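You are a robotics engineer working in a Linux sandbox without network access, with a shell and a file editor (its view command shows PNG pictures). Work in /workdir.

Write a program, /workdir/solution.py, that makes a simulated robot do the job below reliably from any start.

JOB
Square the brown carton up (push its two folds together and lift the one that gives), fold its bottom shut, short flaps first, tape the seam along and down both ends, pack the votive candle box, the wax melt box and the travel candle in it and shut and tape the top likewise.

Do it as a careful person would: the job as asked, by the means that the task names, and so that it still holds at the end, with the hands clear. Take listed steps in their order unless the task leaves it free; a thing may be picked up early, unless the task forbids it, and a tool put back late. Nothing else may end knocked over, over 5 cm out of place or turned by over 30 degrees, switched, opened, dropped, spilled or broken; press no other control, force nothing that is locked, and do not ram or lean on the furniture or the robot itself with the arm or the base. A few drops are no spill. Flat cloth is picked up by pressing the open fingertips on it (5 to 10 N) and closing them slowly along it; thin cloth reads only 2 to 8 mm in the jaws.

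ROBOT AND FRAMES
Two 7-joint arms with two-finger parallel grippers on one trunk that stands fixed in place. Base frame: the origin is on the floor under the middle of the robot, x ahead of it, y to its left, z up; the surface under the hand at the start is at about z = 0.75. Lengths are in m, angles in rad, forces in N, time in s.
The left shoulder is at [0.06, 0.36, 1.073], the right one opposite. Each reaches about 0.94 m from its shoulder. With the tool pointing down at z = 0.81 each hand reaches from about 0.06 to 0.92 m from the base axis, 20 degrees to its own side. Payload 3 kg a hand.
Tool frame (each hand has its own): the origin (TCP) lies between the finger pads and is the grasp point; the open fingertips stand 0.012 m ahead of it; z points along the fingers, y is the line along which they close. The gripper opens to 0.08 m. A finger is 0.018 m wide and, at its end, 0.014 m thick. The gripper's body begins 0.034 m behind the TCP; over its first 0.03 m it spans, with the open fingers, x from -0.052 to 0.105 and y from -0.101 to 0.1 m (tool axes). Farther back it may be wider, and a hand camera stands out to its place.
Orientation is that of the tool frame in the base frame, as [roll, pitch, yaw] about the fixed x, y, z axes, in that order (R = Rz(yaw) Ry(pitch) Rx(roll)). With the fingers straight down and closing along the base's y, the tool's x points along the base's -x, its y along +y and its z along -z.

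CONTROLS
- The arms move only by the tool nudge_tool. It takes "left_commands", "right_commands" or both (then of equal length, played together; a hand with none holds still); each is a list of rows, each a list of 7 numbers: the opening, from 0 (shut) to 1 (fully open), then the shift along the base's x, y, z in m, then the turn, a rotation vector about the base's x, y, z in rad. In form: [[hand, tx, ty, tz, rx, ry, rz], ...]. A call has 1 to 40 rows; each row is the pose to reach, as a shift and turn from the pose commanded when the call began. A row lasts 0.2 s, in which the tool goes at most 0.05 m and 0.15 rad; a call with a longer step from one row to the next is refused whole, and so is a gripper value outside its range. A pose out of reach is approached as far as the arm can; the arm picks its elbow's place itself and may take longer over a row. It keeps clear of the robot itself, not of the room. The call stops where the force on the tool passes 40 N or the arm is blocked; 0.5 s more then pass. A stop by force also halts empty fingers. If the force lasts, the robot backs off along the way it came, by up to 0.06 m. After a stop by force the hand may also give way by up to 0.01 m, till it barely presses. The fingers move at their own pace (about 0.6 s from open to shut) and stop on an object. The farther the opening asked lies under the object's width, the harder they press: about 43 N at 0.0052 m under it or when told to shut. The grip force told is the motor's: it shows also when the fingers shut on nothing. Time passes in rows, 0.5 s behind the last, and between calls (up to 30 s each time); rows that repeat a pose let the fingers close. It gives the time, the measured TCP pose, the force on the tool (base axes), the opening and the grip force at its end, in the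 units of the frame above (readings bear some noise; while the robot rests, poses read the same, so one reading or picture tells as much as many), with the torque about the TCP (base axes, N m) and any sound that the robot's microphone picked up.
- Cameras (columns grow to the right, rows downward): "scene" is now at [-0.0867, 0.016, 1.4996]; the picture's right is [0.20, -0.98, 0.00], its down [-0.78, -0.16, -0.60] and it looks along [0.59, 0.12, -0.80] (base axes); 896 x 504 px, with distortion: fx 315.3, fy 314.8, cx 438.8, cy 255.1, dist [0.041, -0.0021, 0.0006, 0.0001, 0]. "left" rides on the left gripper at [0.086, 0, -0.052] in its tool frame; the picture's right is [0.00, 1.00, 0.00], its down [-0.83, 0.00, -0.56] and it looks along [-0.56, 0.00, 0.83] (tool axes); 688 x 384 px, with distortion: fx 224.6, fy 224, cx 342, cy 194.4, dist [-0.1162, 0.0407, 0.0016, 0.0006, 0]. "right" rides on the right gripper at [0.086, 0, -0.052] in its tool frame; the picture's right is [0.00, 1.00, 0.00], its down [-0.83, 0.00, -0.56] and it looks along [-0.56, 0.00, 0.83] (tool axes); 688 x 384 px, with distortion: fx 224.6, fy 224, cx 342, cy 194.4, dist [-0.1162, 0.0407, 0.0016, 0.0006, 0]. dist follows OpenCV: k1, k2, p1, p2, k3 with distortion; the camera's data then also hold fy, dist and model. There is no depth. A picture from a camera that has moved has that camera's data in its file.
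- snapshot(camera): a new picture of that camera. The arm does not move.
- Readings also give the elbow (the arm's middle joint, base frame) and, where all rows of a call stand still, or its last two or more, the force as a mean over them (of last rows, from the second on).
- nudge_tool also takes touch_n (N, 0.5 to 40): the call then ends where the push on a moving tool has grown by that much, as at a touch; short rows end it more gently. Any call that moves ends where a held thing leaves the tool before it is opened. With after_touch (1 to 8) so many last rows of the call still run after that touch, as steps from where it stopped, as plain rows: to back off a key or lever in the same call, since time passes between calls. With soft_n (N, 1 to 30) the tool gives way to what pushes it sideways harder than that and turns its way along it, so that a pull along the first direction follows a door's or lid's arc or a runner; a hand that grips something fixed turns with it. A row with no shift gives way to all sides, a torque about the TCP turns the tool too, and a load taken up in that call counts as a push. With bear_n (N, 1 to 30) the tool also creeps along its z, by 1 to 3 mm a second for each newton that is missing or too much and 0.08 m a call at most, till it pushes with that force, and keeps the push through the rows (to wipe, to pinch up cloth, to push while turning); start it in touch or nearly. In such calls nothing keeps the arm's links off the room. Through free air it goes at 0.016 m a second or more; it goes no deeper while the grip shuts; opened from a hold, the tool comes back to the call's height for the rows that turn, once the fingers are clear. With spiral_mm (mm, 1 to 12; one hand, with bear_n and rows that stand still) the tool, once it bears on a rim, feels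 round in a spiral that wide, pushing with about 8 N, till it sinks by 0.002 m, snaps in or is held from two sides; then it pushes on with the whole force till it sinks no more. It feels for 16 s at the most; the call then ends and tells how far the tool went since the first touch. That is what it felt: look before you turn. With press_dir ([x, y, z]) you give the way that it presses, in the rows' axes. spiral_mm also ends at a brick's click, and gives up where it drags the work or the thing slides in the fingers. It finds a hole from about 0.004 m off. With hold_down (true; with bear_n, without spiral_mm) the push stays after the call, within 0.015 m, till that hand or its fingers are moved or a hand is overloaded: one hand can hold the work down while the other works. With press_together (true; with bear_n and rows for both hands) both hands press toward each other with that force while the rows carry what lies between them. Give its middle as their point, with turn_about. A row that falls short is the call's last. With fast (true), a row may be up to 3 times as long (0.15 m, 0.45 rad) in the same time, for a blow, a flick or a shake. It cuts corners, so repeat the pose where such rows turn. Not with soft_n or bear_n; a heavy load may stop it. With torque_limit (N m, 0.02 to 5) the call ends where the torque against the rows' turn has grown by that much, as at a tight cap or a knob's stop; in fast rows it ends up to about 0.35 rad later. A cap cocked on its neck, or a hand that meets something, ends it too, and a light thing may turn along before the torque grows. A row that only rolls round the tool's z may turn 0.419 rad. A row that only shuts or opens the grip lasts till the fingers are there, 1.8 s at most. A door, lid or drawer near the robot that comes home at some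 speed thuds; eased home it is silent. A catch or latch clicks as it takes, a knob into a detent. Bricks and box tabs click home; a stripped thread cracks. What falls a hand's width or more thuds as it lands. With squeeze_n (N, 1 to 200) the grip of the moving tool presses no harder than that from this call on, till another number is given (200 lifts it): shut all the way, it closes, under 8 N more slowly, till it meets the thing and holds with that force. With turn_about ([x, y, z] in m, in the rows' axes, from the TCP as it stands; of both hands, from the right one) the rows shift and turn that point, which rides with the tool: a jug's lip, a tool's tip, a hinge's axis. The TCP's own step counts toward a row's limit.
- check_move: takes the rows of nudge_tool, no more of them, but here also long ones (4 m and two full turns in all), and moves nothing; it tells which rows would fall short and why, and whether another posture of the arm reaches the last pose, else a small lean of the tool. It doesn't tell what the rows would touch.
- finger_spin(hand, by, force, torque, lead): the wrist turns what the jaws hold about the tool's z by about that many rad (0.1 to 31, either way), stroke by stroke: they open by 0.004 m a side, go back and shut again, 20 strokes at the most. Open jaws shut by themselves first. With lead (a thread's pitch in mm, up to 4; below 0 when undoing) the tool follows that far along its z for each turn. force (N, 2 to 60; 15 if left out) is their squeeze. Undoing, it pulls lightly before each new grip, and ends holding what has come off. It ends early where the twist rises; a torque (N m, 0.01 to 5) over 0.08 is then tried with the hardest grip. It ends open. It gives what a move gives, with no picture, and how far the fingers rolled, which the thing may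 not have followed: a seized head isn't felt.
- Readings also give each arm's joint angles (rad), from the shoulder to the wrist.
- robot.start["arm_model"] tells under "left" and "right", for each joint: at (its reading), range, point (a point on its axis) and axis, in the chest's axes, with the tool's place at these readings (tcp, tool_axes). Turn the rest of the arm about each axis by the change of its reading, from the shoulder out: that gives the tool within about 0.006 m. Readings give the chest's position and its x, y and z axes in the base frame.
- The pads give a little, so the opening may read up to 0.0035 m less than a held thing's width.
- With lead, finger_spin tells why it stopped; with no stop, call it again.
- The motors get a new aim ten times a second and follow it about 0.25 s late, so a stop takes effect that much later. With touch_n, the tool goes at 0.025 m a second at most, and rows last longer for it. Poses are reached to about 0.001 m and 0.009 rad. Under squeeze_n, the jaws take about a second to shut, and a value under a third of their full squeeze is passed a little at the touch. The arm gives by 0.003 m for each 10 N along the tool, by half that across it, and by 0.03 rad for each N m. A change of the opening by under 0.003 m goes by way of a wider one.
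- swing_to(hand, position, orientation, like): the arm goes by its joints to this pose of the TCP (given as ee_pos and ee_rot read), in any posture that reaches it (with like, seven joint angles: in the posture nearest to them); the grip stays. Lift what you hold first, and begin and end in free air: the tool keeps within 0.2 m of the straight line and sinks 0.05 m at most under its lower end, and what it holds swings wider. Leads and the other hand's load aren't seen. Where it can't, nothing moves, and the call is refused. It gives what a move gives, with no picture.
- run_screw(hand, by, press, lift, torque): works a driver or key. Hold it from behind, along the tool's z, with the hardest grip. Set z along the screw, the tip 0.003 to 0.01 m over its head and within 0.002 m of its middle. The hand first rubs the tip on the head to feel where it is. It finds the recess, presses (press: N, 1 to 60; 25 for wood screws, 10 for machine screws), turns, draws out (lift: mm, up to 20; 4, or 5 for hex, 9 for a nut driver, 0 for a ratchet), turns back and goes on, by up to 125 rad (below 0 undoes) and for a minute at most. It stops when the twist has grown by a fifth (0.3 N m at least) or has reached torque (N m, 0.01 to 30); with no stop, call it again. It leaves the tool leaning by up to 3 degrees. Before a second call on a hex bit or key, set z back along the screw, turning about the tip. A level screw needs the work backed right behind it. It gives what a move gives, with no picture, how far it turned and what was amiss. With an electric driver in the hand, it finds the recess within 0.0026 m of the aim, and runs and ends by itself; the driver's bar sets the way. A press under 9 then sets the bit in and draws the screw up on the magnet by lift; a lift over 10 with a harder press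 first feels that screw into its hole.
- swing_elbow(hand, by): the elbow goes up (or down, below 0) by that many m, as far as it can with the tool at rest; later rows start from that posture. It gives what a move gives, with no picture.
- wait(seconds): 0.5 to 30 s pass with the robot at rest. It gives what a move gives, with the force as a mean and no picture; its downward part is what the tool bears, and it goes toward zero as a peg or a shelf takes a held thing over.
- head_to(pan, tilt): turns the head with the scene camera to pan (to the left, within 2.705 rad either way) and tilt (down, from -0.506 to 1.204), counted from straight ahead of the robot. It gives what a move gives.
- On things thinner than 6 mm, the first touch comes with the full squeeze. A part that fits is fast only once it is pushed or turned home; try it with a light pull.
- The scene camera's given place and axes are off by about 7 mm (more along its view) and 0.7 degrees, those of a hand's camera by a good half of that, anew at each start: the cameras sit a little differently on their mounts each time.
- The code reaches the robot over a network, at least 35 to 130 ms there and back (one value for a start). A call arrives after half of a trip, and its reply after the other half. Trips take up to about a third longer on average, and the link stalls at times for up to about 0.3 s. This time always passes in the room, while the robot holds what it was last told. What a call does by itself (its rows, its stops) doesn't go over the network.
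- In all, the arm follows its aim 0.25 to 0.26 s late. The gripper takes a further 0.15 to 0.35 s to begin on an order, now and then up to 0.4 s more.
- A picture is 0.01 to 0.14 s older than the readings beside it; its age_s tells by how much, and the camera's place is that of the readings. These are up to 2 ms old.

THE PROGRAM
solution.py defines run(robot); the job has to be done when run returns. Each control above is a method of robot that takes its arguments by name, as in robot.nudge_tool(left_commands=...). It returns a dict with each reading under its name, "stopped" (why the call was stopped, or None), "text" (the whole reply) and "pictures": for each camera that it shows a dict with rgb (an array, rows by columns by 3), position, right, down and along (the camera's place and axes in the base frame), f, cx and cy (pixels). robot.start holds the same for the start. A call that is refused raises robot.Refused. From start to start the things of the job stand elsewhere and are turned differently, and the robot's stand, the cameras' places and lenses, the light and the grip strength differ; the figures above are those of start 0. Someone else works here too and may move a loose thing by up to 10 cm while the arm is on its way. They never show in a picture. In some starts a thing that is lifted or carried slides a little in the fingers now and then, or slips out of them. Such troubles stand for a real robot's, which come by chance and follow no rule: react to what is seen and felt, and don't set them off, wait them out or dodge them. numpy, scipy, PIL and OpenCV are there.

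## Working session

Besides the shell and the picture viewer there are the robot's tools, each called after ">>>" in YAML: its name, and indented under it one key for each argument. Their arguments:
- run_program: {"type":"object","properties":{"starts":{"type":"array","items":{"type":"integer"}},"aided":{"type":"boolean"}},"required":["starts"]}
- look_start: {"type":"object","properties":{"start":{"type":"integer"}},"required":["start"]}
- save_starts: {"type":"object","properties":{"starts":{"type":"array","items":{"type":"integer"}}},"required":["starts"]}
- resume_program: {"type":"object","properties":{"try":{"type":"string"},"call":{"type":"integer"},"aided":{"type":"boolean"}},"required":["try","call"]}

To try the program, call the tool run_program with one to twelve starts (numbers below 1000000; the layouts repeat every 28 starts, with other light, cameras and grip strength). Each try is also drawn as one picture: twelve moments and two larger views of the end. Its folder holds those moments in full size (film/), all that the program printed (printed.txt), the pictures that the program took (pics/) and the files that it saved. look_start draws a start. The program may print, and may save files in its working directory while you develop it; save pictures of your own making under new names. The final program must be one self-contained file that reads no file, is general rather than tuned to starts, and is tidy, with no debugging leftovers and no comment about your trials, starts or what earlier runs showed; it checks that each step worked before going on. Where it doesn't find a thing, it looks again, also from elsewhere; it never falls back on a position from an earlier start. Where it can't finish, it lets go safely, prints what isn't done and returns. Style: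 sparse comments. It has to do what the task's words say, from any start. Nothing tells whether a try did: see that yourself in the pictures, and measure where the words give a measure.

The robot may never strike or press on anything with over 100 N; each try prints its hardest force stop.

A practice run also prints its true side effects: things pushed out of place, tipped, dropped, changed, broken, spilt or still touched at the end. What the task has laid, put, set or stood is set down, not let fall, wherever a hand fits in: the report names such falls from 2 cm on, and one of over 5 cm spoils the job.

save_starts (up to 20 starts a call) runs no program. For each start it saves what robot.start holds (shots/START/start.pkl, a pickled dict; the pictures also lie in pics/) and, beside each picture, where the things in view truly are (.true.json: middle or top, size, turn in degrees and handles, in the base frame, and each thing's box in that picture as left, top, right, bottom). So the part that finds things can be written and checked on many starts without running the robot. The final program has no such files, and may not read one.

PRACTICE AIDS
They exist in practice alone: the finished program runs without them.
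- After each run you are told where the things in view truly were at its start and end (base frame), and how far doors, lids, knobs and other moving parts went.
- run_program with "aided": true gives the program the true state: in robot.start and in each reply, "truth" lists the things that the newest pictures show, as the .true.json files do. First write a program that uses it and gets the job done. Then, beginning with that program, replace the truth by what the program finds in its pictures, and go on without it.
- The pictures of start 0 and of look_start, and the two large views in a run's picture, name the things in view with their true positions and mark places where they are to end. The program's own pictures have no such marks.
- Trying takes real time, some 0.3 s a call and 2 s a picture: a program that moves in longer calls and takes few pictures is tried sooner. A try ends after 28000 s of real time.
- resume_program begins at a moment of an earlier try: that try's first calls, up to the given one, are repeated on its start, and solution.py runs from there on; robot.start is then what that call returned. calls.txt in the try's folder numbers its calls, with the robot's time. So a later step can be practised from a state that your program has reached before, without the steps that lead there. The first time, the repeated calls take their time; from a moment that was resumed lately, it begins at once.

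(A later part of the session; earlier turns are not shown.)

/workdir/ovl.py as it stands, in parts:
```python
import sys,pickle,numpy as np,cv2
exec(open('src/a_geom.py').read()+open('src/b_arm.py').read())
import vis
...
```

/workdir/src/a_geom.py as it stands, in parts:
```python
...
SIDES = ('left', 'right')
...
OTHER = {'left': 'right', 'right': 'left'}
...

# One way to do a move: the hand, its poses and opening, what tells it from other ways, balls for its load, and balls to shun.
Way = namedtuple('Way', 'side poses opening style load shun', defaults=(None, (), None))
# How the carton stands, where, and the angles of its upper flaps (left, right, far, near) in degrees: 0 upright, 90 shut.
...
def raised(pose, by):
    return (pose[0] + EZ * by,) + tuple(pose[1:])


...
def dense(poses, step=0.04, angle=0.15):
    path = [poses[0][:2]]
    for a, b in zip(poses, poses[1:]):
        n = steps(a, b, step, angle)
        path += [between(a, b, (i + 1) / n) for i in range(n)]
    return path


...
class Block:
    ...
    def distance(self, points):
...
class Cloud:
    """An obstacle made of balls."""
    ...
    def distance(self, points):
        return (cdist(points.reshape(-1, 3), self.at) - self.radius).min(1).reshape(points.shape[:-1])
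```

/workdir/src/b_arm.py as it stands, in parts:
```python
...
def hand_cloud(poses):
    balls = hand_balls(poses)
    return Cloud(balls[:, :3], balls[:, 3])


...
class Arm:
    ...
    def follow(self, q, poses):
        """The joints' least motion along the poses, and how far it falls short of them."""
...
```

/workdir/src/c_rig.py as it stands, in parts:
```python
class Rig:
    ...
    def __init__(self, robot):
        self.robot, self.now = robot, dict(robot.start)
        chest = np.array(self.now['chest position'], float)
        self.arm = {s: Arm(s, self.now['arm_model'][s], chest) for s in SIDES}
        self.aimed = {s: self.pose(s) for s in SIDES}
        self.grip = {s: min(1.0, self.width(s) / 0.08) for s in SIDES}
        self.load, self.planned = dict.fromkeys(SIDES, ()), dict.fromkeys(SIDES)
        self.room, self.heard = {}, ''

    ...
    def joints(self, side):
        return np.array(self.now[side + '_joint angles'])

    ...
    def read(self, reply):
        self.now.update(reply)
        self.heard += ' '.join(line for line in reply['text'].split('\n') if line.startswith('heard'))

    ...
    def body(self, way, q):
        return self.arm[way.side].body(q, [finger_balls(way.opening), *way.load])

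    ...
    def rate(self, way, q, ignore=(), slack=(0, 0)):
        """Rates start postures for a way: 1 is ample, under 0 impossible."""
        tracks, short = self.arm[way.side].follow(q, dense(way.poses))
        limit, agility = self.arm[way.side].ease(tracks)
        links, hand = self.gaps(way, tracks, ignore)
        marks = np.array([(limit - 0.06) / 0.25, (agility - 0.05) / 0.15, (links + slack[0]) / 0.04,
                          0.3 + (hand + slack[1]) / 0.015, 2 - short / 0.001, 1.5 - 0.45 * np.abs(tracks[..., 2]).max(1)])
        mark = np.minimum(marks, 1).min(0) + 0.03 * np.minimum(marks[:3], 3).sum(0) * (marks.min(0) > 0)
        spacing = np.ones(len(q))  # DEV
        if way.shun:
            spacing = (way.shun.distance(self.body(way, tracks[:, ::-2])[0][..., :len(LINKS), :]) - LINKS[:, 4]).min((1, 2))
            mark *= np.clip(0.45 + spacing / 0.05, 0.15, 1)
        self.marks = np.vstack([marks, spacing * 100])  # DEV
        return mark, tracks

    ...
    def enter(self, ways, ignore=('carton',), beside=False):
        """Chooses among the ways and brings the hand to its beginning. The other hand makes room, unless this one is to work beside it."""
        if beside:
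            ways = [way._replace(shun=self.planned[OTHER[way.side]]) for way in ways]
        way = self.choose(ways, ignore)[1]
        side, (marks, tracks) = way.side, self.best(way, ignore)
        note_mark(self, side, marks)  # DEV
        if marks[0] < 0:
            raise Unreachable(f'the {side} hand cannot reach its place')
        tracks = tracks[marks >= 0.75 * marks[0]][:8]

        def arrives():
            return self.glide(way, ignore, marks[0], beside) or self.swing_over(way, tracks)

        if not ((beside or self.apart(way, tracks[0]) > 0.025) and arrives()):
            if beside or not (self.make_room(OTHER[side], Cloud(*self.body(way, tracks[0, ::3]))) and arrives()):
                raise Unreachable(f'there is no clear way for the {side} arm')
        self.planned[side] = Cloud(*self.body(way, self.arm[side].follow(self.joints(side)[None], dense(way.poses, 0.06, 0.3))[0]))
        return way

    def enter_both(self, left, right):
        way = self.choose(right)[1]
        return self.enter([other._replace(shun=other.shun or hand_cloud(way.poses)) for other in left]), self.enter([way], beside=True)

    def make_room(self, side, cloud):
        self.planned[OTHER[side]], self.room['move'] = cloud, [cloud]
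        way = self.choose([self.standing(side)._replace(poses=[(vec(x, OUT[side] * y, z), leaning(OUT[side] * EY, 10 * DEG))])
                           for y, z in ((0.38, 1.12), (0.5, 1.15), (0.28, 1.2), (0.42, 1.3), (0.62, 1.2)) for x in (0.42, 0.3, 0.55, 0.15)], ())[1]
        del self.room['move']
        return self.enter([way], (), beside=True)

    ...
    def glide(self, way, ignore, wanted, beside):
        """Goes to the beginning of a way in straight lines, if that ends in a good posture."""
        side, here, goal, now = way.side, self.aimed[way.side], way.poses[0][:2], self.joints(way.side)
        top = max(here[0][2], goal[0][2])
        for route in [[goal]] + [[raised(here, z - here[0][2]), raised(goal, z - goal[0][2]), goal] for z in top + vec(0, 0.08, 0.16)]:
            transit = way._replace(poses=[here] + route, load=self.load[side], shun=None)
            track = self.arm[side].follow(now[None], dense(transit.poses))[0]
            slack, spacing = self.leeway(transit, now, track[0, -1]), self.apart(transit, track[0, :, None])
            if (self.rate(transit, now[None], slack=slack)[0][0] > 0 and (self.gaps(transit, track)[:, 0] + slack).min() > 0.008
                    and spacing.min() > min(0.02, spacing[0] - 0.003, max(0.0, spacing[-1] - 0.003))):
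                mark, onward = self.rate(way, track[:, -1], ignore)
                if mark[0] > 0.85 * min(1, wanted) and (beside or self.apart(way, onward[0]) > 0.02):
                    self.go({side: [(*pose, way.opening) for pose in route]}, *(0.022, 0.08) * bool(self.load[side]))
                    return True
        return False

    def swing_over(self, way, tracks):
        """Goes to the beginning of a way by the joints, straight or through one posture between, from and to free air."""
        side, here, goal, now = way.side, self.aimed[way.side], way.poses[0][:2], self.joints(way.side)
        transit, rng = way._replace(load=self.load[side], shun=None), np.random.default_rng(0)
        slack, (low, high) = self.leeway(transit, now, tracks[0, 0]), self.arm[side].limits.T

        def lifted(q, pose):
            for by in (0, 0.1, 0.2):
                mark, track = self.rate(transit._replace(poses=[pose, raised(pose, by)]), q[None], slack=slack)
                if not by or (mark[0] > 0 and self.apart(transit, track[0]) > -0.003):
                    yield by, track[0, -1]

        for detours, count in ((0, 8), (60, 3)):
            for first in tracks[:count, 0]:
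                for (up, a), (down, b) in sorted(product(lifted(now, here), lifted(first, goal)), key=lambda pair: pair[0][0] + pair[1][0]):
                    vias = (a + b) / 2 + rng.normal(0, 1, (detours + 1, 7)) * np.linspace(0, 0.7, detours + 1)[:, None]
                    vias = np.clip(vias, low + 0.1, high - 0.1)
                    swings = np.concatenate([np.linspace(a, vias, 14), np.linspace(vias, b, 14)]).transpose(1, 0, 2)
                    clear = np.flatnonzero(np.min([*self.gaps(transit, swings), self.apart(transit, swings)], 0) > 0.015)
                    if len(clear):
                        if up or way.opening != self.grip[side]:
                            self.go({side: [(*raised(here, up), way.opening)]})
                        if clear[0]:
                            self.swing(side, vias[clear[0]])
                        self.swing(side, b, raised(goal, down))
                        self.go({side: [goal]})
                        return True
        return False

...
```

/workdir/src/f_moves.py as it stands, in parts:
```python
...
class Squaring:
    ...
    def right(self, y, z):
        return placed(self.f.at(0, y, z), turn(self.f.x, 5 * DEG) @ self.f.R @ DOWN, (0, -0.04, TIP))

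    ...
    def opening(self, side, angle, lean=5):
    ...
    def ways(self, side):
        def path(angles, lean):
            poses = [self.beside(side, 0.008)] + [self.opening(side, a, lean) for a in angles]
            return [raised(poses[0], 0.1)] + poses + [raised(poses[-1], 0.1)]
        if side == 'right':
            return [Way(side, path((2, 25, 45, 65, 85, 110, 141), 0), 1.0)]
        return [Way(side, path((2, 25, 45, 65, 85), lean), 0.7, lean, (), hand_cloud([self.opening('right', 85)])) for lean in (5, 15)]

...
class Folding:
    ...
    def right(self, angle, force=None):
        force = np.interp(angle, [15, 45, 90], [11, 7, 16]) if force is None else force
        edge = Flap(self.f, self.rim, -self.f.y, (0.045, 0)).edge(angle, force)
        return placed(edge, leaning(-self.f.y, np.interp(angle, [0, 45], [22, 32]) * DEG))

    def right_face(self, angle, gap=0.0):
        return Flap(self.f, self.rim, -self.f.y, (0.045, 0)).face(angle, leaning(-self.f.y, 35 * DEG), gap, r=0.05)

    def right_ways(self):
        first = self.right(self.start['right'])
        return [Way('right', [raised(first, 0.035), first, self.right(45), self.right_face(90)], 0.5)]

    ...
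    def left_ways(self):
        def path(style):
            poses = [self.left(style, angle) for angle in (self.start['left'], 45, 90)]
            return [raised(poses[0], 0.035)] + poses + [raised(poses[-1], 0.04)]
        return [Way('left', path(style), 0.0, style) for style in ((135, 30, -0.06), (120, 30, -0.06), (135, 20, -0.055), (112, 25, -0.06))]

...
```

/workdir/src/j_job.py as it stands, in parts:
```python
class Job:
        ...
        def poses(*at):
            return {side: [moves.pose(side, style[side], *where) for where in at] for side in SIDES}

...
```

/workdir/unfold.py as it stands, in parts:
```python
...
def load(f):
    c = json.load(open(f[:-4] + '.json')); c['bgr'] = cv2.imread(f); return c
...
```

```bash
cd /workdir; python3 - <<'E'
def sub(path, *pairs):
    s = open(path).read()
    for a, b in pairs:
        assert s.count(a) == 1, (path, s.count(a), a)
        s = s.replace(a, b)
    open(path, 'w').write(s)
open('/workdir/ed.py','w').write('''def sub(path, *pairs):
    path = '/workdir/src/' + path; s = open(path).read()
    for a, b in pairs:
        assert s.count(a) == 1, (path, s.count(a), a)
        s = s.replace(a, b)
    open(path, 'w').write(s)
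''')
sub('src/a_geom.py', ("defaults=(None, (), None))", "defaults=(None, (), ()))"), ("and balls to shun.", "and clouds to shun."))
sub('src/c_rig.py',
 ("self.load, self.planned = dict.fromkeys(SIDES, ()), dict.fromkeys(SIDES)", "self.load, self.planned = dict.fromkeys(SIDES, ()), dict.fromkeys(SIDES, ())"),
 ('''        if way.shun:
            spacing = (way.shun.distance(''', '''        for cloud in way.shun:
            spacing = (cloud.distance('''),
 ("way._replace(shun=self.planned[OTHER[way.side]])", "way._replace(shun=way.shun + self.planned[OTHER[way.side]])"),
 ("self.planned[side] = Cloud(*self.body(way, self.arm[side].follow(self.joints(side)[None], dense(way.poses, 0.06, 0.3))[0]))",
  "self.planned[side] = (Cloud(*self.body(way, self.arm[side].follow(self.joints(side)[None], dense(way.poses, 0.06, 0.3))[0])),)"),
 ("shun=other.shun or hand_cloud(way.poses))", "shun=other.shun or (hand_cloud(way.poses),))"),
 ("self.planned[OTHER[side]], self.room['move'] = cloud, [cloud]", "self.planned[OTHER[side]], self.room['move'] = (cloud,), [cloud]"),
 ("load=self.load[side], shun=None)\n            track", "load=self.load[side], shun=())\n            track"),
 ("load=self.load[side], shun=None), np", "load=self.load[side], shun=()), np"))
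sub('src/f_moves.py',
 ("0.7, lean, (), hand_cloud([self.opening('right', 85)]))", "0.7, lean, (), (hand_cloud([self.opening('right', 85)]),))"),
 ('''        return [Way('right', [raised(first, 0.035), first, self.right(45), self.right_face(90)], 0.5)]''',
  '''        left = hand_cloud(self.left_ways()[0].poses[2:4])
        return [Way('right', [raised(first, 0.035), first, self.right(45), self.right_face(90)], 0.5, None, (), (left,))]'''))
E
./mk.sh
```

```text
(no output)
```

>>> run_program:
  starts: [8,9,30,32,33,34,39,42]
  aided: true

```text
start 8: the program ran to its end; ended at 154 s after 100 calls; force stops 0; side effects: none; picture: runs/053_start8/film.png
truly, at the start (base frame, m): votive candle box middle [0.524, 0.444, 0.77], turned -107.0 degrees; brown carton inside top [0.643, 0.209, 0.823], turned -121.0 degrees; wax melt box middle [0.766, 0.359, 0.764], turned 40.0 degrees; travel candle middle [0.729, 0.481, 0.77], turned -144.0 degrees; brown carton back top flap middle [0.68, 0.024, 0.761], turned to 0.0 degrees (shut 90.0, open 0.0); brown carton back wall middle [0.608, 0.067, 0.761], turned to 178.0 degrees (shut 90.0, open 0.0); red tape gun middle [0.659, -0.163, 0.779], turned 5.0 degrees; brown carton back bottom flap middle [0.536, 0.11, 0.761], turned to 0.0 degrees (shut 90.0, open 0.0); brown carton front top flap middle [0.752, 0.145, 0.752], turned to 0.0 degrees (shut 90.0, open 0.0); brown carton left top flap middle [0.764, 0.172, 0.758], turned to 0.0 degrees (shut 90.0, open 0.0); brown carton left wall middle [0.695, 0.213, 0.758], turned to 2.0 degrees (shut 90.0, open 0.0); brown carton front bottom flap middle [0.607, 0.23, 0.752], turned to 0.0 degrees (shut 90.0, open 0.0); brown carton left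 bottom flap middle [0.626, 0.254, 0.758], turned to 0.0 degrees (shut 90.0, open 0.0); carton leaflet middle [0.969, 0.14, 0.883], turned -90.0 degrees; advent candle middle [0.65, -0.415, 0.808], turned 90.0 degrees; advent candle middle [0.595, -0.415, 0.808], turned 90.0 degrees
truly, at the end (base frame, m): brown carton middle [0.596, 0.161, 0.752], turned -88.0 degrees; votive candle box middle [0.524, 0.444, 0.77], turned -107.0 degrees; brown carton inside top [0.554, 0.159, 0.823], turned -88.0 degrees; wax melt box middle [0.766, 0.359, 0.764], turned 40.0 degrees; travel candle middle [0.729, 0.481, 0.77], turned -144.0 degrees; brown carton back bottom flap middle [0.517, 0.038, 0.827], turned to 0.0 degrees (shut 90.0, open 0.0); brown carton back wall middle [0.6, 0.041, 0.827], turned to 149.2 degrees (shut 90.0, open 0.0); brown carton left bottom flap middle [0.514, 0.199, 0.791], turned to 0.0 degrees (shut 90.0, open 0.0); brown carton right bottom flap middle [0.522, -0.003, 0.788], turned to -0.0 degrees (shut 90.0, open 0.0); brown carton left wall middle [0.594, 0.202, 0.791], turned to 30.8 degrees (shut 90.0, open 0.0); brown carton right wall middle [0.602, 0.0, 0.788], turned to 30.8 degrees (shut 90.0, open 0.0); brown carton back top flap middle [0.684, 0.044, 0.827], turned to 0.0 degrees (shut 90.0, open 0.0); brown carton left top flap middle [0.674, 0.205, 0.791], turned to 0.0 degrees (shut 90.0, open 0.0); brown carton front bottom flap middle [0.512, 0.158, 0.752], turned to 0.1 degrees (shut 90.0, open 0.0); brown carton right top flap middle [0.682, 0.003, 0.788], turned to -0.0 degrees (shut 90.0, open 0.0); red tape gun middle [0.659, -0.163, 0.779], turned 5.0 degrees
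truly, parts that move: brown carton back top flap turns from 90 (shut) to 0 (open) degrees: 0 at the start, 0 to 0 on the way, 0 at the end; brown carton back wall turns from 90 (shut) to 0 (open) degrees: 178 at the start, 100.1 to 178 on the way, 149.2 at the end; brown carton back bottom flap turns from 90 (shut) to 0 (open) degrees: 0 at the start, 0 to 0 on the way, 0 at the end; brown carton front top flap turns from 90 (shut) to 0 (open) degrees: 0 at the start, 0 to 0.1 on the way, 0.1 at the end; brown carton left top flap turns from 90 (shut) to 0 (open) degrees: 0 at the start, 0 to 0 on the way, 0 at the end; brown carton left wall turns from 90 (shut) to 0 (open) degrees: 2 at the start, 2 to 79.9 on the way, 30.8 at the end; brown carton front bottom flap turns from 90 (shut) to 0 (open) degrees: 0 at the start, 0 to 0.1 on the way, 0.1 at the end; brown carton left bottom flap turns from 90 (shut) to 0 (open) degrees: 0 at the start, 0 to 0 on the way, 0 at the end
Trouble in review: the carton does not stand as it should
Trouble in review: the carton does not stand as it should
Trouble in review: the carton does not stand as it should
Trouble in review: the carton does not stand as it should
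Trouble in review: the carton does not stand as it should
UNDONE squaring the carton up, shutting and taping the bottom, packing the votive candle box, packing the wax melt box, packing the travel candle, shutting and taping the top

start 9: the program ran to its end; ended at 609 s after 320 calls; force stops 0; side effects: none; picture: runs/053_start9/film.png
truly, at the start (base frame, m): brown carton middle [0.44, 0.16, 0.752], turned -90.0 degrees; votive candle box middle [0.43, 0.395, 0.77], turned 58.0 degrees; brown carton inside top [0.398, 0.16, 0.823], turned -90.0 degrees; wax melt box middle [0.338, 0.453, 0.764], turned 93.0 degrees; travel candle middle [0.626, 0.402, 0.77], turned 110.0 degrees; brown carton back wall middle [0.44, 0.02, 0.761], turned to 178.0 degrees (shut 90.0, open 0.0); brown carton back top flap middle [0.524, 0.02, 0.761], turned to 0.0 degrees (shut 90.0, open 0.0); brown carton front top flap middle [0.524, 0.16, 0.752], turned to 0.0 degrees (shut 90.0, open 0.0); brown carton left wall middle [0.44, 0.19, 0.758], turned to 2.0 degrees (shut 90.0, open 0.0); brown carton left top flap middle [0.52, 0.19, 0.758], turned to 0.0 degrees (shut 90.0, open 0.0); brown carton back bottom flap middle [0.356, 0.02, 0.761], turned to 0.0 degrees (shut 90.0, open 0.0); brown carton front bottom flap middle [0.356, 0.16, 0.752], turned to 0.0 degrees (shut 90.0, open 0.0); brown carton left bottom flap middle [0.36, 0.19, 0.758], turned to 0.0 degrees (shut 90.0, open 0.0); carton leaflet middle [0.769, 0.09, 0.883], turned -90.0 degrees; red tape gun middle [0.459, -0.213, 0.779], turned 5.0 degrees
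truly, at the end (base frame, m): brown carton middle [0.361, 0.079, 0.869], turned -13.0 degrees; votive candle box middle [0.43, 0.395, 0.77], turned 58.0 degrees; brown carton inside top [0.377, 0.15, 0.911], turned -13.0 degrees; wax melt box middle [0.338, 0.453, 0.764], turned 93.0 degrees; travel candle middle [0.626, 0.402, 0.77], turned 110.0 degrees; brown carton front bottom flap middle [0.367, 0.107, 0.939], turned to 51.9 degrees (shut 90.0, open 0.0); brown carton right bottom flap middle [0.442, 0.135, 0.915], turned to 87.1 degrees (shut 90.0, open 0.0); brown carton back bottom flap middle [0.388, 0.192, 0.939], turned to 51.7 degrees (shut 90.0, open 0.0); brown carton left bottom flap middle [0.313, 0.164, 0.915], turned to 87.2 degrees (shut 90.0, open 0.0); brown carton right wall middle [0.477, 0.126, 0.869], turned to 89.6 degrees (shut 90.0, open 0.0); brown carton back wall middle [0.394, 0.219, 0.868], turned to 90.4 degrees (shut 90.0, open 0.0); brown carton left wall middle [0.279, 0.173, 0.869], turned to 89.6 degrees (shut 90.0, open 0.0); brown carton front top flap middle [0.361, 0.08, 0.785], turned to 1.3 degrees (shut 90.0, open 0.0); brown carton right top flap middle [0.477, 0.126, 0.789], turned to 0.1 degrees (shut 90.0, open 0.0); brown carton back top flap middle [0.393, 0.214, 0.785], turned to 8.3 degrees (shut 90.0, open 0.0); brown carton left top flap middle [0.279, 0.172, 0.789], turned to 1.1 degrees (shut 90.0, open 0.0)
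truly, parts that move: brown carton back wall turns from 90 (shut) to 0 (open) degrees: 178 at the start, 45 to 178 on the way, 90.4 at the end; brown carton back top flap turns from 90 (shut) to 0 (open) degrees: 0 at the start, -0.7 to 19.3 on the way, 8.3 at the end; brown carton front top flap turns from 90 (shut) to 0 (open) degrees: 0 at the start, -5.1 to 1.5 on the way, 1.3 at the end; brown carton left wall turns from 90 (shut) to 0 (open) degrees: 2 at the start, 2 to 135.1 on the way, 89.6 at the end; brown carton left top flap turns from 90 (shut) to 0 (open) degrees: 0 at the start, -0.2 to 1.5 on the way, 1.1 at the end; brown carton back bottom flap turns from 90 (shut) to 0 (open) degrees: 0 at the start, -0.6 to 90.3 on the way, 51.7 at the end; brown carton front bottom flap turns from 90 (shut) to 0 (open) degrees: 0 at the start, -1.8 to 90.4 on the way, 51.9 at the end; brown carton left bottom flap turns from 90 (shut) to 0 (open) degrees: 0 at the start, 0 to 107.7 on the way, 87.2 at the end
Trouble in seal: the tape did not take
Trouble in seal: the right hand cannot reach its place
  AUDIT 450 apart -0.002 (10, 10)
Trouble in seal: the right hand cannot reach its place
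  AUDIT 472 left limit 0.05 agility 0.29 []
  AUDIT 524 apart -0.009 (10, 10)
  AUDIT 529 left limit 0.04 agility 0.24 []
Trouble in seal: the right hand cannot reach its place
UNDONE shutting and taping the bottom, packing the votive candle box, packing the wax melt box, packing the travel candle, shutting and taping the top

start 30: the program ran to its end; ended at 736 s after 410 calls; force stops 0; side effects: pa gun is still touched; picture: runs/053_start30/film.png
truly, at the start (base frame, m): brown carton middle [0.464, 0.122, 0.752], turned -76.0 degrees; votive candle box middle [0.482, 0.327, 0.77], turned 9.0 degrees; brown carton inside top [0.423, 0.111, 0.823], turned -76.0 degrees; wax melt box middle [0.617, 0.438, 0.764], turned -42.0 degrees; travel candle middle [0.752, 0.474, 0.77], turned -82.0 degrees; brown carton back top flap middle [0.579, 0.006, 0.761], turned to 0.0 degrees (shut 90.0, open 0.0); brown carton back wall middle [0.498, -0.014, 0.761], turned to 178.0 degrees (shut 90.0, open 0.0); red tape gun middle [0.591, -0.153, 0.779], turned 8.0 degrees; brown carton front top flap middle [0.545, 0.142, 0.752], turned to 0.0 degrees (shut 90.0, open 0.0); brown carton back bottom flap middle [0.417, -0.034, 0.761], turned to 0.0 degrees (shut 90.0, open 0.0); brown carton left top flap middle [0.534, 0.17, 0.758], turned to 0.0 degrees (shut 90.0, open 0.0); brown carton left wall middle [0.457, 0.151, 0.758], turned to 2.0 degrees (shut 90.0, open 0.0); brown carton front bottom flap middle [0.383, 0.101, 0.752], turned to 0.0 degrees (shut 90.0, open 0.0); brown carton left bottom flap middle [0.379, 0.131, 0.758], turned to 0.0 degrees (shut 90.0, open 0.0); carton leaflet middle [0.921, 0.184, 0.883], turned -87.0 degrees
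truly, at the end (base frame, m): brown carton middle [0.572, 0.076, 0.869], turned 24.0 degrees; votive candle box middle [0.482, 0.327, 0.77], turned 9.0 degrees; brown carton inside top [0.543, 0.142, 0.911], turned 24.0 degrees; wax melt box middle [0.617, 0.438, 0.764], turned -42.0 degrees; travel candle middle [0.752, 0.474, 0.77], turned -82.0 degrees; red tape gun middle [0.61, -0.173, 1.171], turned 4.0 degrees; brown carton left bottom flap middle [0.486, 0.115, 0.913], turned to 90.0 degrees (shut 90.0, open 0.0); brown carton front bottom flap middle [0.557, 0.109, 0.917], turned to 90.3 degrees (shut 90.0, open 0.0); brown carton back bottom flap middle [0.534, 0.178, 0.917], turned to 90.3 degrees (shut 90.0, open 0.0); brown carton left wall middle [0.453, 0.102, 0.869], turned to 87.2 degrees (shut 90.0, open 0.0); brown carton back wall middle [0.52, 0.21, 0.869], turned to 92.8 degrees (shut 90.0, open 0.0); brown carton left top flap middle [0.453, 0.102, 0.789], turned to -0.0 degrees (shut 90.0, open 0.0); brown carton back top flap middle [0.52, 0.209, 0.785], turned to 1.8 degrees (shut 90.0, open 0.0); brown carton front top flap middle [0.572, 0.076, 0.785], turned to -0.2 degrees (shut 90.0, open 0.0); advent candle middle [0.605, -0.415, 0.808], turned 90.0 degrees; advent candle middle [0.55, -0.415, 0.808], turned 90.0 degrees
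truly, parts that move: brown carton back top flap turns from 90 (shut) to 0 (open) degrees: 0 at the start, -0.7 to 4.1 on the way, 1.8 at the end; brown carton back wall turns from 90 (shut) to 0 (open) degrees: 178 at the start, 45 to 178 on the way, 92.8 at the end; brown carton front top flap turns from 90 (shut) to 0 (open) degrees: 0 at the start, -0.8 to 1.9 on the way, -0.2 at the end; brown carton back bottom flap turns from 90 (shut) to 0 (open) degrees: 0 at the start, -1.5 to 90.4 on the way, 90.3 at the end; brown carton left top flap turns from 90 (shut) to 0 (open) degrees: 0 at the start, 0 to 0 on the way, -0 at the end; brown carton left wall turns from 90 (shut) to 0 (open) degrees: 2 at the start, 2 to 135.1 on the way, 87.2 at the end; brown carton front bottom flap turns from 90 (shut) to 0 (open) degrees: 0 at the start, -1.7 to 90.4 on the way, 90.3 at the end; brown carton left bottom flap turns from 90 (shut) to 0 (open) degrees: 0 at the start, 0 to 105.2 on the way, 90 at the end
Trouble in seal: the tape did not take
Trouble in seal: a hand met nothing to press on
Trouble in seal: the tape was not cut
Trouble in seal: the tape was not cut
Trouble in seal: the right hand cannot reach its place
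UNDONE shutting and taping the bottom, packing the votive candle box, packing the wax melt box, packing the travel candle, shutting and taping the top, putting the tape gun back

start 32: the program ran to its end; ended at 1011 s after 598 calls; force stops 0; side effects: none; picture: runs/053_start32/film.png
truly, at the start (base frame, m): brown carton middle [0.587, 0.207, 0.752], turned 8.0 degrees; votive candle box middle [0.61, 0.389, 0.77], turned 157.0 degrees; brown carton inside top [0.593, 0.165, 0.823], turned 8.0 degrees; wax melt box middle [0.5, 0.371, 0.764], turned -123.0 degrees; travel candle middle [0.832, 0.422, 0.77], turned -133.0 degrees; brown carton left bottom flap middle [0.568, 0.123, 0.758], turned to 0.0 degrees (shut 90.0, open 0.0); brown carton front bottom flap middle [0.599, 0.123, 0.752], turned to 0.0 degrees (shut 90.0, open 0.0); brown carton left wall middle [0.557, 0.202, 0.758], turned to 2.0 degrees (shut 90.0, open 0.0); red tape gun middle [0.662, -0.098, 0.779], turned -3.0 degrees; brown carton left top flap middle [0.546, 0.282, 0.758], turned to 0.0 degrees (shut 90.0, open 0.0); brown carton front top flap middle [0.575, 0.29, 0.752], turned to 0.0 degrees (shut 90.0, open 0.0); brown carton back bottom flap middle [0.737, 0.143, 0.761], turned to 0.0 degrees (shut 90.0, open 0.0); brown carton back wall middle [0.726, 0.226, 0.761], turned to 178.0 degrees (shut 90.0, open 0.0); brown carton back top flap middle [0.714, 0.309, 0.761], turned to 0.0 degrees (shut 90.0, open 0.0)
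truly, at the end (base frame, m): brown carton middle [0.589, 0.0, 0.8], turned -180.0 degrees; brown carton back top flap middle [0.585, 0.108, 0.848], turned to 90.2 degrees (shut 90.0, open 0.0); brown carton front top flap middle [0.588, 0.035, 0.848], turned to 90.2 degrees (shut 90.0, open 0.0); brown carton right top flap middle [0.52, 0.072, 0.844], turned to 89.9 degrees (shut 90.0, open 0.0); brown carton back wall middle [0.584, 0.143, 0.8], turned to 91.4 degrees (shut 90.0, open 0.0); brown carton left top flap middle [0.653, 0.071, 0.844], turned to 89.9 degrees (shut 90.0, open 0.0); brown carton right wall middle [0.485, 0.071, 0.8], turned to 88.6 degrees (shut 90.0, open 0.0); red tape gun middle [0.656, -0.11, 0.779], turned -5.0 degrees; advent candle middle [0.595, -0.415, 0.808], turned 90.0 degrees; advent candle middle [0.65, -0.415, 0.808], turned 90.0 degrees
truly, parts that move: brown carton left bottom flap turns from 90 (shut) to 0 (open) degrees: 0 at the start, 0 to 105 on the way, 89.7 at the end; brown carton front bottom flap turns from 90 (shut) to 0 (open) degrees: 0 at the start, -1.7 to 90.4 on the way, 90 at the end; brown carton left wall turns from 90 (shut) to 0 (open) degrees: 2 at the start, 2 to 135.1 on the way, 88.5 at the end; brown carton left top flap turns from 90 (shut) to 0 (open) degrees: 0 at the start, -0.1 to 103.9 on the way, 89.9 at the end; brown carton front top flap turns from 90 (shut) to 0 (open) degrees: 0 at the start, -92.7 to 90.4 on the way, 90.2 at the end; brown carton back bottom flap turns from 90 (shut) to 0 (open) degrees: 0 at the start, -0.9 to 90.3 on the way, 90 at the end; brown carton back wall turns from 90 (shut) to 0 (open) degrees: 178 at the start, 45 to 178 on the way, 91.4 at the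 end; brown carton back top flap turns from 90 (shut) to 0 (open) degrees: 0 at the start, -93.4 to 90.3 on the way, 90.2 at the end
  TEXT 117 ['the left forearm leant on something, up to 53 N']
  STOP 116.6 stopped in row 14 (left hand): the arm was blocked; the commanded pose is now the measured one [('left', array([ 0.0078, -0.014
Trouble in square: stopped in row 14 (left hand): the arm was blocked; the commanded pose is now the measured one
Trouble in seal: the tape did not take
Trouble in seal: the right hand cannot reach its place
DONE

start 33: the program ran to its end; ended at 179 s after 109 calls; force stops 0; side effects: none; picture: runs/053_start33/film.png
truly, at the start (base frame, m): votive candle box middle [0.44, 0.51, 0.77], turned 68.0 degrees; brown carton inside top [0.458, 0.238, 0.823], turned -113.0 degrees; wax melt box middle [0.334, 0.348, 0.764], turned 91.0 degrees; travel candle middle [0.552, 0.426, 0.77], turned 35.0 degrees; brown carton back top flap middle [0.521, 0.06, 0.761], turned to 0.0 degrees (shut 90.0, open 0.0); brown carton back wall middle [0.443, 0.093, 0.761], turned to 178.0 degrees (shut 90.0, open 0.0); brown carton back bottom flap middle [0.366, 0.125, 0.761], turned to 0.0 degrees (shut 90.0, open 0.0); red tape gun middle [0.451, -0.164, 0.779], turned 11.0 degrees; brown carton front top flap middle [0.575, 0.189, 0.752], turned to 0.0 degrees (shut 90.0, open 0.0); brown carton left top flap middle [0.583, 0.219, 0.758], turned to 0.0 degrees (shut 90.0, open 0.0); brown carton left wall middle [0.509, 0.25, 0.758], turned to 2.0 degrees (shut 90.0, open 0.0); brown carton front bottom flap middle [0.42, 0.254, 0.752], turned to 0.0 degrees (shut 90.0, open 0.0); brown carton left bottom flap middle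 [0.435, 0.28, 0.758], turned to 0.0 degrees (shut 90.0, open 0.0); carton leaflet middle [0.806, 0.164, 0.883], turned -95.0 degrees
truly, at the end (base frame, m): brown carton middle [0.506, 0.17, 0.752], turned -81.0 degrees; votive candle box middle [0.44, 0.51, 0.77], turned 68.0 degrees; brown carton inside top [0.464, 0.163, 0.823], turned -81.0 degrees; wax melt box middle [0.334, 0.348, 0.764], turned 91.0 degrees; travel candle middle [0.552, 0.426, 0.77], turned 35.0 degrees; brown carton back bottom flap middle [0.443, 0.037, 0.827], turned to 0.0 degrees (shut 90.0, open 0.0); brown carton back wall middle [0.526, 0.051, 0.827], turned to 149.3 degrees (shut 90.0, open 0.0); brown carton left bottom flap middle [0.42, 0.197, 0.791], turned to 0.4 degrees (shut 90.0, open 0.0); brown carton right bottom flap middle [0.454, -0.002, 0.788], turned to -0.0 degrees (shut 90.0, open 0.0); brown carton left wall middle [0.499, 0.21, 0.791], turned to 30.7 degrees (shut 90.0, open 0.0); brown carton right wall middle [0.532, 0.011, 0.788], turned to 30.7 degrees (shut 90.0, open 0.0); red tape gun middle [0.449, -0.165, 0.779], turned 10.0 degrees; brown carton back top flap middle [0.608, 0.065, 0.827], turned to 0.5 degrees (shut 90.0, open 0.0); brown carton left top flap middle [0.578, 0.223, 0.791], turned to 0.0 degrees (shut 90.0, open 0.0); brown carton front bottom flap middle [0.423, 0.156, 0.752], turned to 0.1 degrees (shut 90.0, open 0.0); brown carton right top flap middle [0.611, 0.024, 0.788], turned to -0.1 degrees (shut 90.0, open 0.0)
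truly, parts that move: brown carton back top flap turns from 90 (shut) to 0 (open) degrees: 0 at the start, 0 to 0.5 on the way, 0.5 at the end; brown carton back wall turns from 90 (shut) to 0 (open) degrees: 178 at the start, 100.3 to 178 on the way, 149.3 at the end; brown carton back bottom flap turns from 90 (shut) to 0 (open) degrees: 0 at the start, 0 to 0 on the way, 0 at the end; brown carton front top flap turns from 90 (shut) to 0 (open) degrees: 0 at the start, 0 to 0.1 on the way, 0.1 at the end; brown carton left top flap turns from 90 (shut) to 0 (open) degrees: 0 at the start, 0 to 0 on the way, 0 at the end; brown carton left wall turns from 90 (shut) to 0 (open) degrees: 2 at the start, 2 to 79.7 on the way, 30.7 at the end; brown carton front bottom flap turns from 90 (shut) to 0 (open) degrees: 0 at the start, -0.1 to 0.1 on the way, 0.1 at the end; brown carton left bottom flap turns from 90 (shut) to 0 (open) degrees: 0 at the start, 0 to 0.5 on the way, 0.4 at the end
Trouble in review: the carton does not stand as it should
Trouble in review: the carton does not stand as it should
Trouble in review: the carton does not stand as it should
Trouble in review: the carton does not stand as it should
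Trouble in review: the carton does not stand as it should
UNDONE squaring the carton up, shutting and taping the bottom, packing the votive candle box, packing the wax melt box, packing the travel candle, shutting and taping the top

start 34: the program ran to its end; ended at 1032 s after 590 calls; force stops 0; side effects: none; picture: runs/053_start34/film.png
truly, at the start (base frame, m): votive candle box middle [0.42, 0.435, 0.77], turned -66.0 degrees; brown carton inside top [0.554, 0.168, 0.823], turned -129.0 degrees; wax melt box middle [0.602, 0.33, 0.764], turned 1.0 degrees; travel candle middle [0.53, 0.424, 0.77], turned -40.0 degrees; brown carton back top flap middle [0.563, -0.02, 0.761], turned to 0.0 degrees (shut 90.0, open 0.0); brown carton back wall middle [0.498, 0.033, 0.761], turned to 178.0 degrees (shut 90.0, open 0.0); brown carton front top flap middle [0.652, 0.088, 0.752], turned to 0.0 degrees (shut 90.0, open 0.0); brown carton left bottom flap middle [0.544, 0.215, 0.758], turned to 0.0 degrees (shut 90.0, open 0.0); brown carton left top flap middle [0.668, 0.114, 0.758], turned to 0.0 degrees (shut 90.0, open 0.0); brown carton front bottom flap middle [0.522, 0.194, 0.752], turned to 0.0 degrees (shut 90.0, open 0.0); red tape gun middle [0.521, -0.21, 0.779], turned 14.0 degrees; brown carton left wall middle [0.606, 0.165, 0.758], turned to 2.0 degrees (shut 90.0, open 0.0); brown carton back bottom flap middle [0.433, 0.086, 0.761], turned to 0.0 degrees (shut 90.0, open 0.0); brown carton right bottom flap middle [0.417, 0.06, 0.754], turned to -0.0 degrees (shut 90.0, open 0.0); carton leaflet middle [0.848, 0.18, 0.883], turned -83.0 degrees
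truly, at the end (base frame, m): brown carton middle [0.512, 0.016, 0.8], turned -178.0 degrees; brown carton back top flap middle [0.502, 0.123, 0.848], turned to 90.2 degrees (shut 90.0, open 0.0); brown carton front top flap middle [0.511, 0.051, 0.848], turned to 90.2 degrees (shut 90.0, open 0.0); brown carton right top flap middle [0.441, 0.087, 0.844], turned to 89.9 degrees (shut 90.0, open 0.0); brown carton back wall middle [0.501, 0.159, 0.8], turned to 92.8 degrees (shut 90.0, open 0.0); brown carton left top flap middle [0.573, 0.088, 0.844], turned to 89.9 degrees (shut 90.0, open 0.0); brown carton right wall middle [0.405, 0.085, 0.8], turned to 87.2 degrees (shut 90.0, open 0.0); red tape gun middle [0.523, -0.205, 0.779], turned 13.0 degrees; carton leaflet middle [0.848, 0.18, 0.883], turned -83.0 degrees
truly, parts that move: brown carton back top flap turns from 90 (shut) to 0 (open) degrees: 0 at the start, -93.3 to 90.4 on the way, 90.2 at the end; brown carton back wall turns from 90 (shut) to 0 (open) degrees: 178 at the start, 45 to 178 on the way, 92.8 at the end; brown carton front top flap turns from 90 (shut) to 0 (open) degrees: 0 at the start, -93.2 to 90.4 on the way, 90.2 at the end; brown carton left bottom flap turns from 90 (shut) to 0 (open) degrees: 0 at the start, 0 to 106 on the way, 89.7 at the end; brown carton left top flap turns from 90 (shut) to 0 (open) degrees: 0 at the start, 0 to 103.3 on the way, 89.9 at the end; brown carton front bottom flap turns from 90 (shut) to 0 (open) degrees: 0 at the start, -1.7 to 90.4 on the way, 90 at the end; brown carton left wall turns from 90 (shut) to 0 (open) degrees: 2 at the start, 2 to 135.1 on the way, 87.2 at the end; brown carton back bottom flap turns from 90 (shut) to 0 (open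) degrees: 0 at the start, -1.5 to 90.4 on the way, 90 at the end
Trouble in seal: a hand met nothing to press on
Trouble in seal: a hand met nothing to press on
DONE

start 39: the program ran to its end; ended at 270 s after 120 calls; force stops 0; side effects: none; picture: runs/053_start39/film.png
truly, at the start (base frame, m): brown carton middle [0.401, 0.3, 0.752], turned -77.0 degrees; votive candle box middle [0.527, 0.519, 0.77], turned 152.0 degrees; brown carton inside top [0.36, 0.29, 0.823], turned -77.0 degrees; wax melt box middle [0.403, 0.509, 0.764], turned 95.0 degrees; travel candle middle [0.548, 0.617, 0.77], turned 161.0 degrees; brown carton left top flap middle [0.473, 0.347, 0.758], turned to 0.0 degrees (shut 90.0, open 0.0); brown carton left wall middle [0.395, 0.329, 0.758], turned to 2.0 degrees (shut 90.0, open 0.0); brown carton front top flap middle [0.483, 0.318, 0.752], turned to 0.0 degrees (shut 90.0, open 0.0); brown carton back wall middle [0.432, 0.163, 0.761], turned to 178.0 degrees (shut 90.0, open 0.0); brown carton back top flap middle [0.514, 0.182, 0.761], turned to 0.0 degrees (shut 90.0, open 0.0); brown carton left bottom flap middle [0.317, 0.311, 0.758], turned to 0.0 degrees (shut 90.0, open 0.0); red tape gun middle [0.49, -0.085, 0.779], turned 1.0 degrees; brown carton back bottom flap middle [0.35, 0.145, 0.761], turned to 0.0 degrees (shut 90.0, open 0.0); brown carton front bottom flap middle [0.32, 0.281, 0.752], turned to 0.0 degrees (shut 90.0, open 0.0); carton leaflet middle [0.817, 0.31, 0.883], turned -90.0 degrees
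truly, at the end (base frame, m): brown carton middle [0.401, 0.3, 0.752], turned -77.0 degrees; votive candle box middle [0.527, 0.519, 0.77], turned 152.0 degrees; brown carton inside top [0.36, 0.29, 0.823], turned -77.0 degrees; wax melt box middle [0.403, 0.509, 0.764], turned 95.0 degrees; travel candle middle [0.548, 0.617, 0.77], turned 161.0 degrees; brown carton left bottom flap middle [0.317, 0.311, 0.758], turned to 0.0 degrees (shut 90.0, open 0.0); brown carton left wall middle [0.395, 0.329, 0.758], turned to 2.0 degrees (shut 90.0, open 0.0); brown carton front bottom flap middle [0.32, 0.281, 0.752], turned to 0.0 degrees (shut 90.0, open 0.0); brown carton left top flap middle [0.473, 0.347, 0.758], turned to 0.0 degrees (shut 90.0, open 0.0); brown carton front top flap middle [0.483, 0.318, 0.752], turned to 0.0 degrees (shut 90.0, open 0.0); brown carton back wall middle [0.432, 0.163, 0.761], turned to 178.0 degrees (shut 90.0, open 0.0); brown carton back bottom flap middle [0.35, 0.145, 0.761], turned to 0.0 degrees (shut 90.0, open 0.0); brown carton right bottom flap middle [0.361, 0.116, 0.754], turned to -0.0 degrees (shut 90.0, open 0.0); brown carton right top flap middle [0.517, 0.151, 0.754], turned to -0.0 degrees (shut 90.0, open 0.0); brown carton back top flap middle [0.514, 0.182, 0.761], turned to 0.0 degrees (shut 90.0, open 0.0); red tape gun middle [0.49, -0.085, 0.779], turned 1.0 degrees
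truly, parts that move: brown carton left top flap turns from 90 (shut) to 0 (open) degrees: 0 at the start, 0 to 0 on the way, 0 at the end; brown carton left wall turns from 90 (shut) to 0 (open) degrees: 2 at the start, 2 to 2 on the way, 2 at the end; brown carton front top flap turns from 90 (shut) to 0 (open) degrees: 0 at the start, 0 to 0 on the way, 0 at the end; brown carton back wall turns from 90 (shut) to 0 (open) degrees: 178 at the start, 178 to 178 on the way, 178 at the end; brown carton back top flap turns from 90 (shut) to 0 (open) degrees: 0 at the start, 0 to 0 on the way, 0 at the end; brown carton left bottom flap turns from 90 (shut) to 0 (open) degrees: 0 at the start, 0 to 0 on the way, 0 at the end; brown carton back bottom flap turns from 90 (shut) to 0 (open) degrees: 0 at the start, 0 to 0 on the way, 0 at the end; brown carton front bottom flap turns from 90 (shut) to 0 (open) degrees: 0 at the start, 0 to 0 on the way, 0 at the end
  TEXT 61 ['the left forearm leant on something, up to 45 N']
  STOP 60.6 stopped in row 1 (left hand): the arm was blocked (forearm on something outside); the commanded pose is now th [('left', array([
Trouble in square: stopped in row 1 (left hand): the arm was blocked (forearm on something outside); the commanded pose is now the measured 
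  TEXT 64 ['the left forearm leant on something, up to 21 N']
  STOP 64.0 stopped in row 6 (left hand): the arm was blocked (forearm on something outside); the commanded pose is now th [('left', array([
  TEXT 65 ['the left forearm leant on something, up to 19 N']
  STOP 65.0 stopped in row 3 (left hand): the arm was blocked (forearm on something outside); the commanded pose is now th [('left', array([
  TEXT 67 ['the left forearm leant on something, up to 14 N']
UNDONE squaring the carton up, shutting and taping the bottom, packing the votive candle box, packing the wax melt box, packing the travel candle, shutting and taping the top

start 42: the program ran to its end; ended at 738 s after 408 calls; force stops 0; side effects: none; picture: runs/053_start42/film.png
truly, at the start (base frame, m): brown carton middle [0.537, 0.22, 0.752], turned -72.0 degrees; votive candle box middle [0.605, 0.419, 0.77], turned -86.0 degrees; brown carton inside top [0.497, 0.207, 0.823], turned -72.0 degrees; wax melt box middle [0.479, 0.393, 0.764], turned 84.0 degrees; travel candle middle [0.744, 0.361, 0.77], turned -34.0 degrees; red tape gun middle [0.557, -0.115, 0.779], turned 13.0 degrees; brown carton back wall middle [0.58, 0.087, 0.761], turned to 178.0 degrees (shut 90.0, open 0.0); brown carton back top flap middle [0.659, 0.112, 0.761], turned to 0.0 degrees (shut 90.0, open 0.0); brown carton back bottom flap middle [0.5, 0.061, 0.761], turned to 0.0 degrees (shut 90.0, open 0.0); carton leaflet middle [0.857, 0.063, 0.883], turned -95.0 degrees; brown carton left bottom flap middle [0.452, 0.224, 0.758], turned to 0.0 degrees (shut 90.0, open 0.0); brown carton left wall middle [0.528, 0.249, 0.758], turned to 2.0 degrees (shut 90.0, open 0.0); brown carton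 front top flap middle [0.617, 0.245, 0.752], turned to 0.0 degrees (shut 90.0, open 0.0); brown carton front bottom flap middle [0.457, 0.194, 0.752], turned to 0.0 degrees (shut 90.0, open 0.0); brown carton left top flap middle [0.604, 0.273, 0.758], turned to 0.0 degrees (shut 90.0, open 0.0)
truly, at the end (base frame, m): brown carton middle [0.506, 0.012, 0.8], turned -177.0 degrees; brown carton back top flap middle [0.495, 0.119, 0.848], turned to 90.3 degrees (shut 90.0, open 0.0); brown carton front top flap middle [0.505, 0.047, 0.848], turned to 90.3 degrees (shut 90.0, open 0.0); brown carton right top flap middle [0.434, 0.082, 0.844], turned to 89.9 degrees (shut 90.0, open 0.0); brown carton back wall middle [0.493, 0.155, 0.8], turned to 92.7 degrees (shut 90.0, open 0.0); brown carton left top flap middle [0.566, 0.085, 0.844], turned to 89.9 degrees (shut 90.0, open 0.0); red tape gun middle [0.552, -0.117, 0.779], turned 12.0 degrees; brown carton right wall middle [0.398, 0.079, 0.8], turned to 87.3 degrees (shut 90.0, open 0.0); brown carton left wall middle [0.602, 0.088, 0.8], turned to 87.3 degrees (shut 90.0, open 0.0); advent candle middle [0.495, -0.415, 0.808], turned 90.0 degrees; advent candle middle [0.55, -0.415, 0.808], turned 90.0 degrees
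truly, parts that move: brown carton back wall turns from 90 (shut) to 0 (open) degrees: 178 at the start, 45 to 178 on the way, 92.7 at the end; brown carton back top flap turns from 90 (shut) to 0 (open) degrees: 0 at the start, -93.3 to 90.3 on the way, 90.3 at the end; brown carton back bottom flap turns from 90 (shut) to 0 (open) degrees: 0 at the start, -1.5 to 90.3 on the way, 90 at the end; brown carton left bottom flap turns from 90 (shut) to 0 (open) degrees: 0 at the start, 0 to 106.7 on the way, 89.7 at the end; brown carton left wall turns from 90 (shut) to 0 (open) degrees: 2 at the start, 2 to 135.1 on the way, 87.3 at the end; brown carton front top flap turns from 90 (shut) to 0 (open) degrees: 0 at the start, -92.8 to 90.4 on the way, 90.3 at the end; brown carton front bottom flap turns from 90 (shut) to 0 (open) degrees: 0 at the start, -1.7 to 90.4 on the way, 90 at the end; brown carton left top flap turns from 90 (shut) to 0 (open) degrees: 0 at the start, 0 to 104.2 on the way, 89.9 at the end
DONE
```

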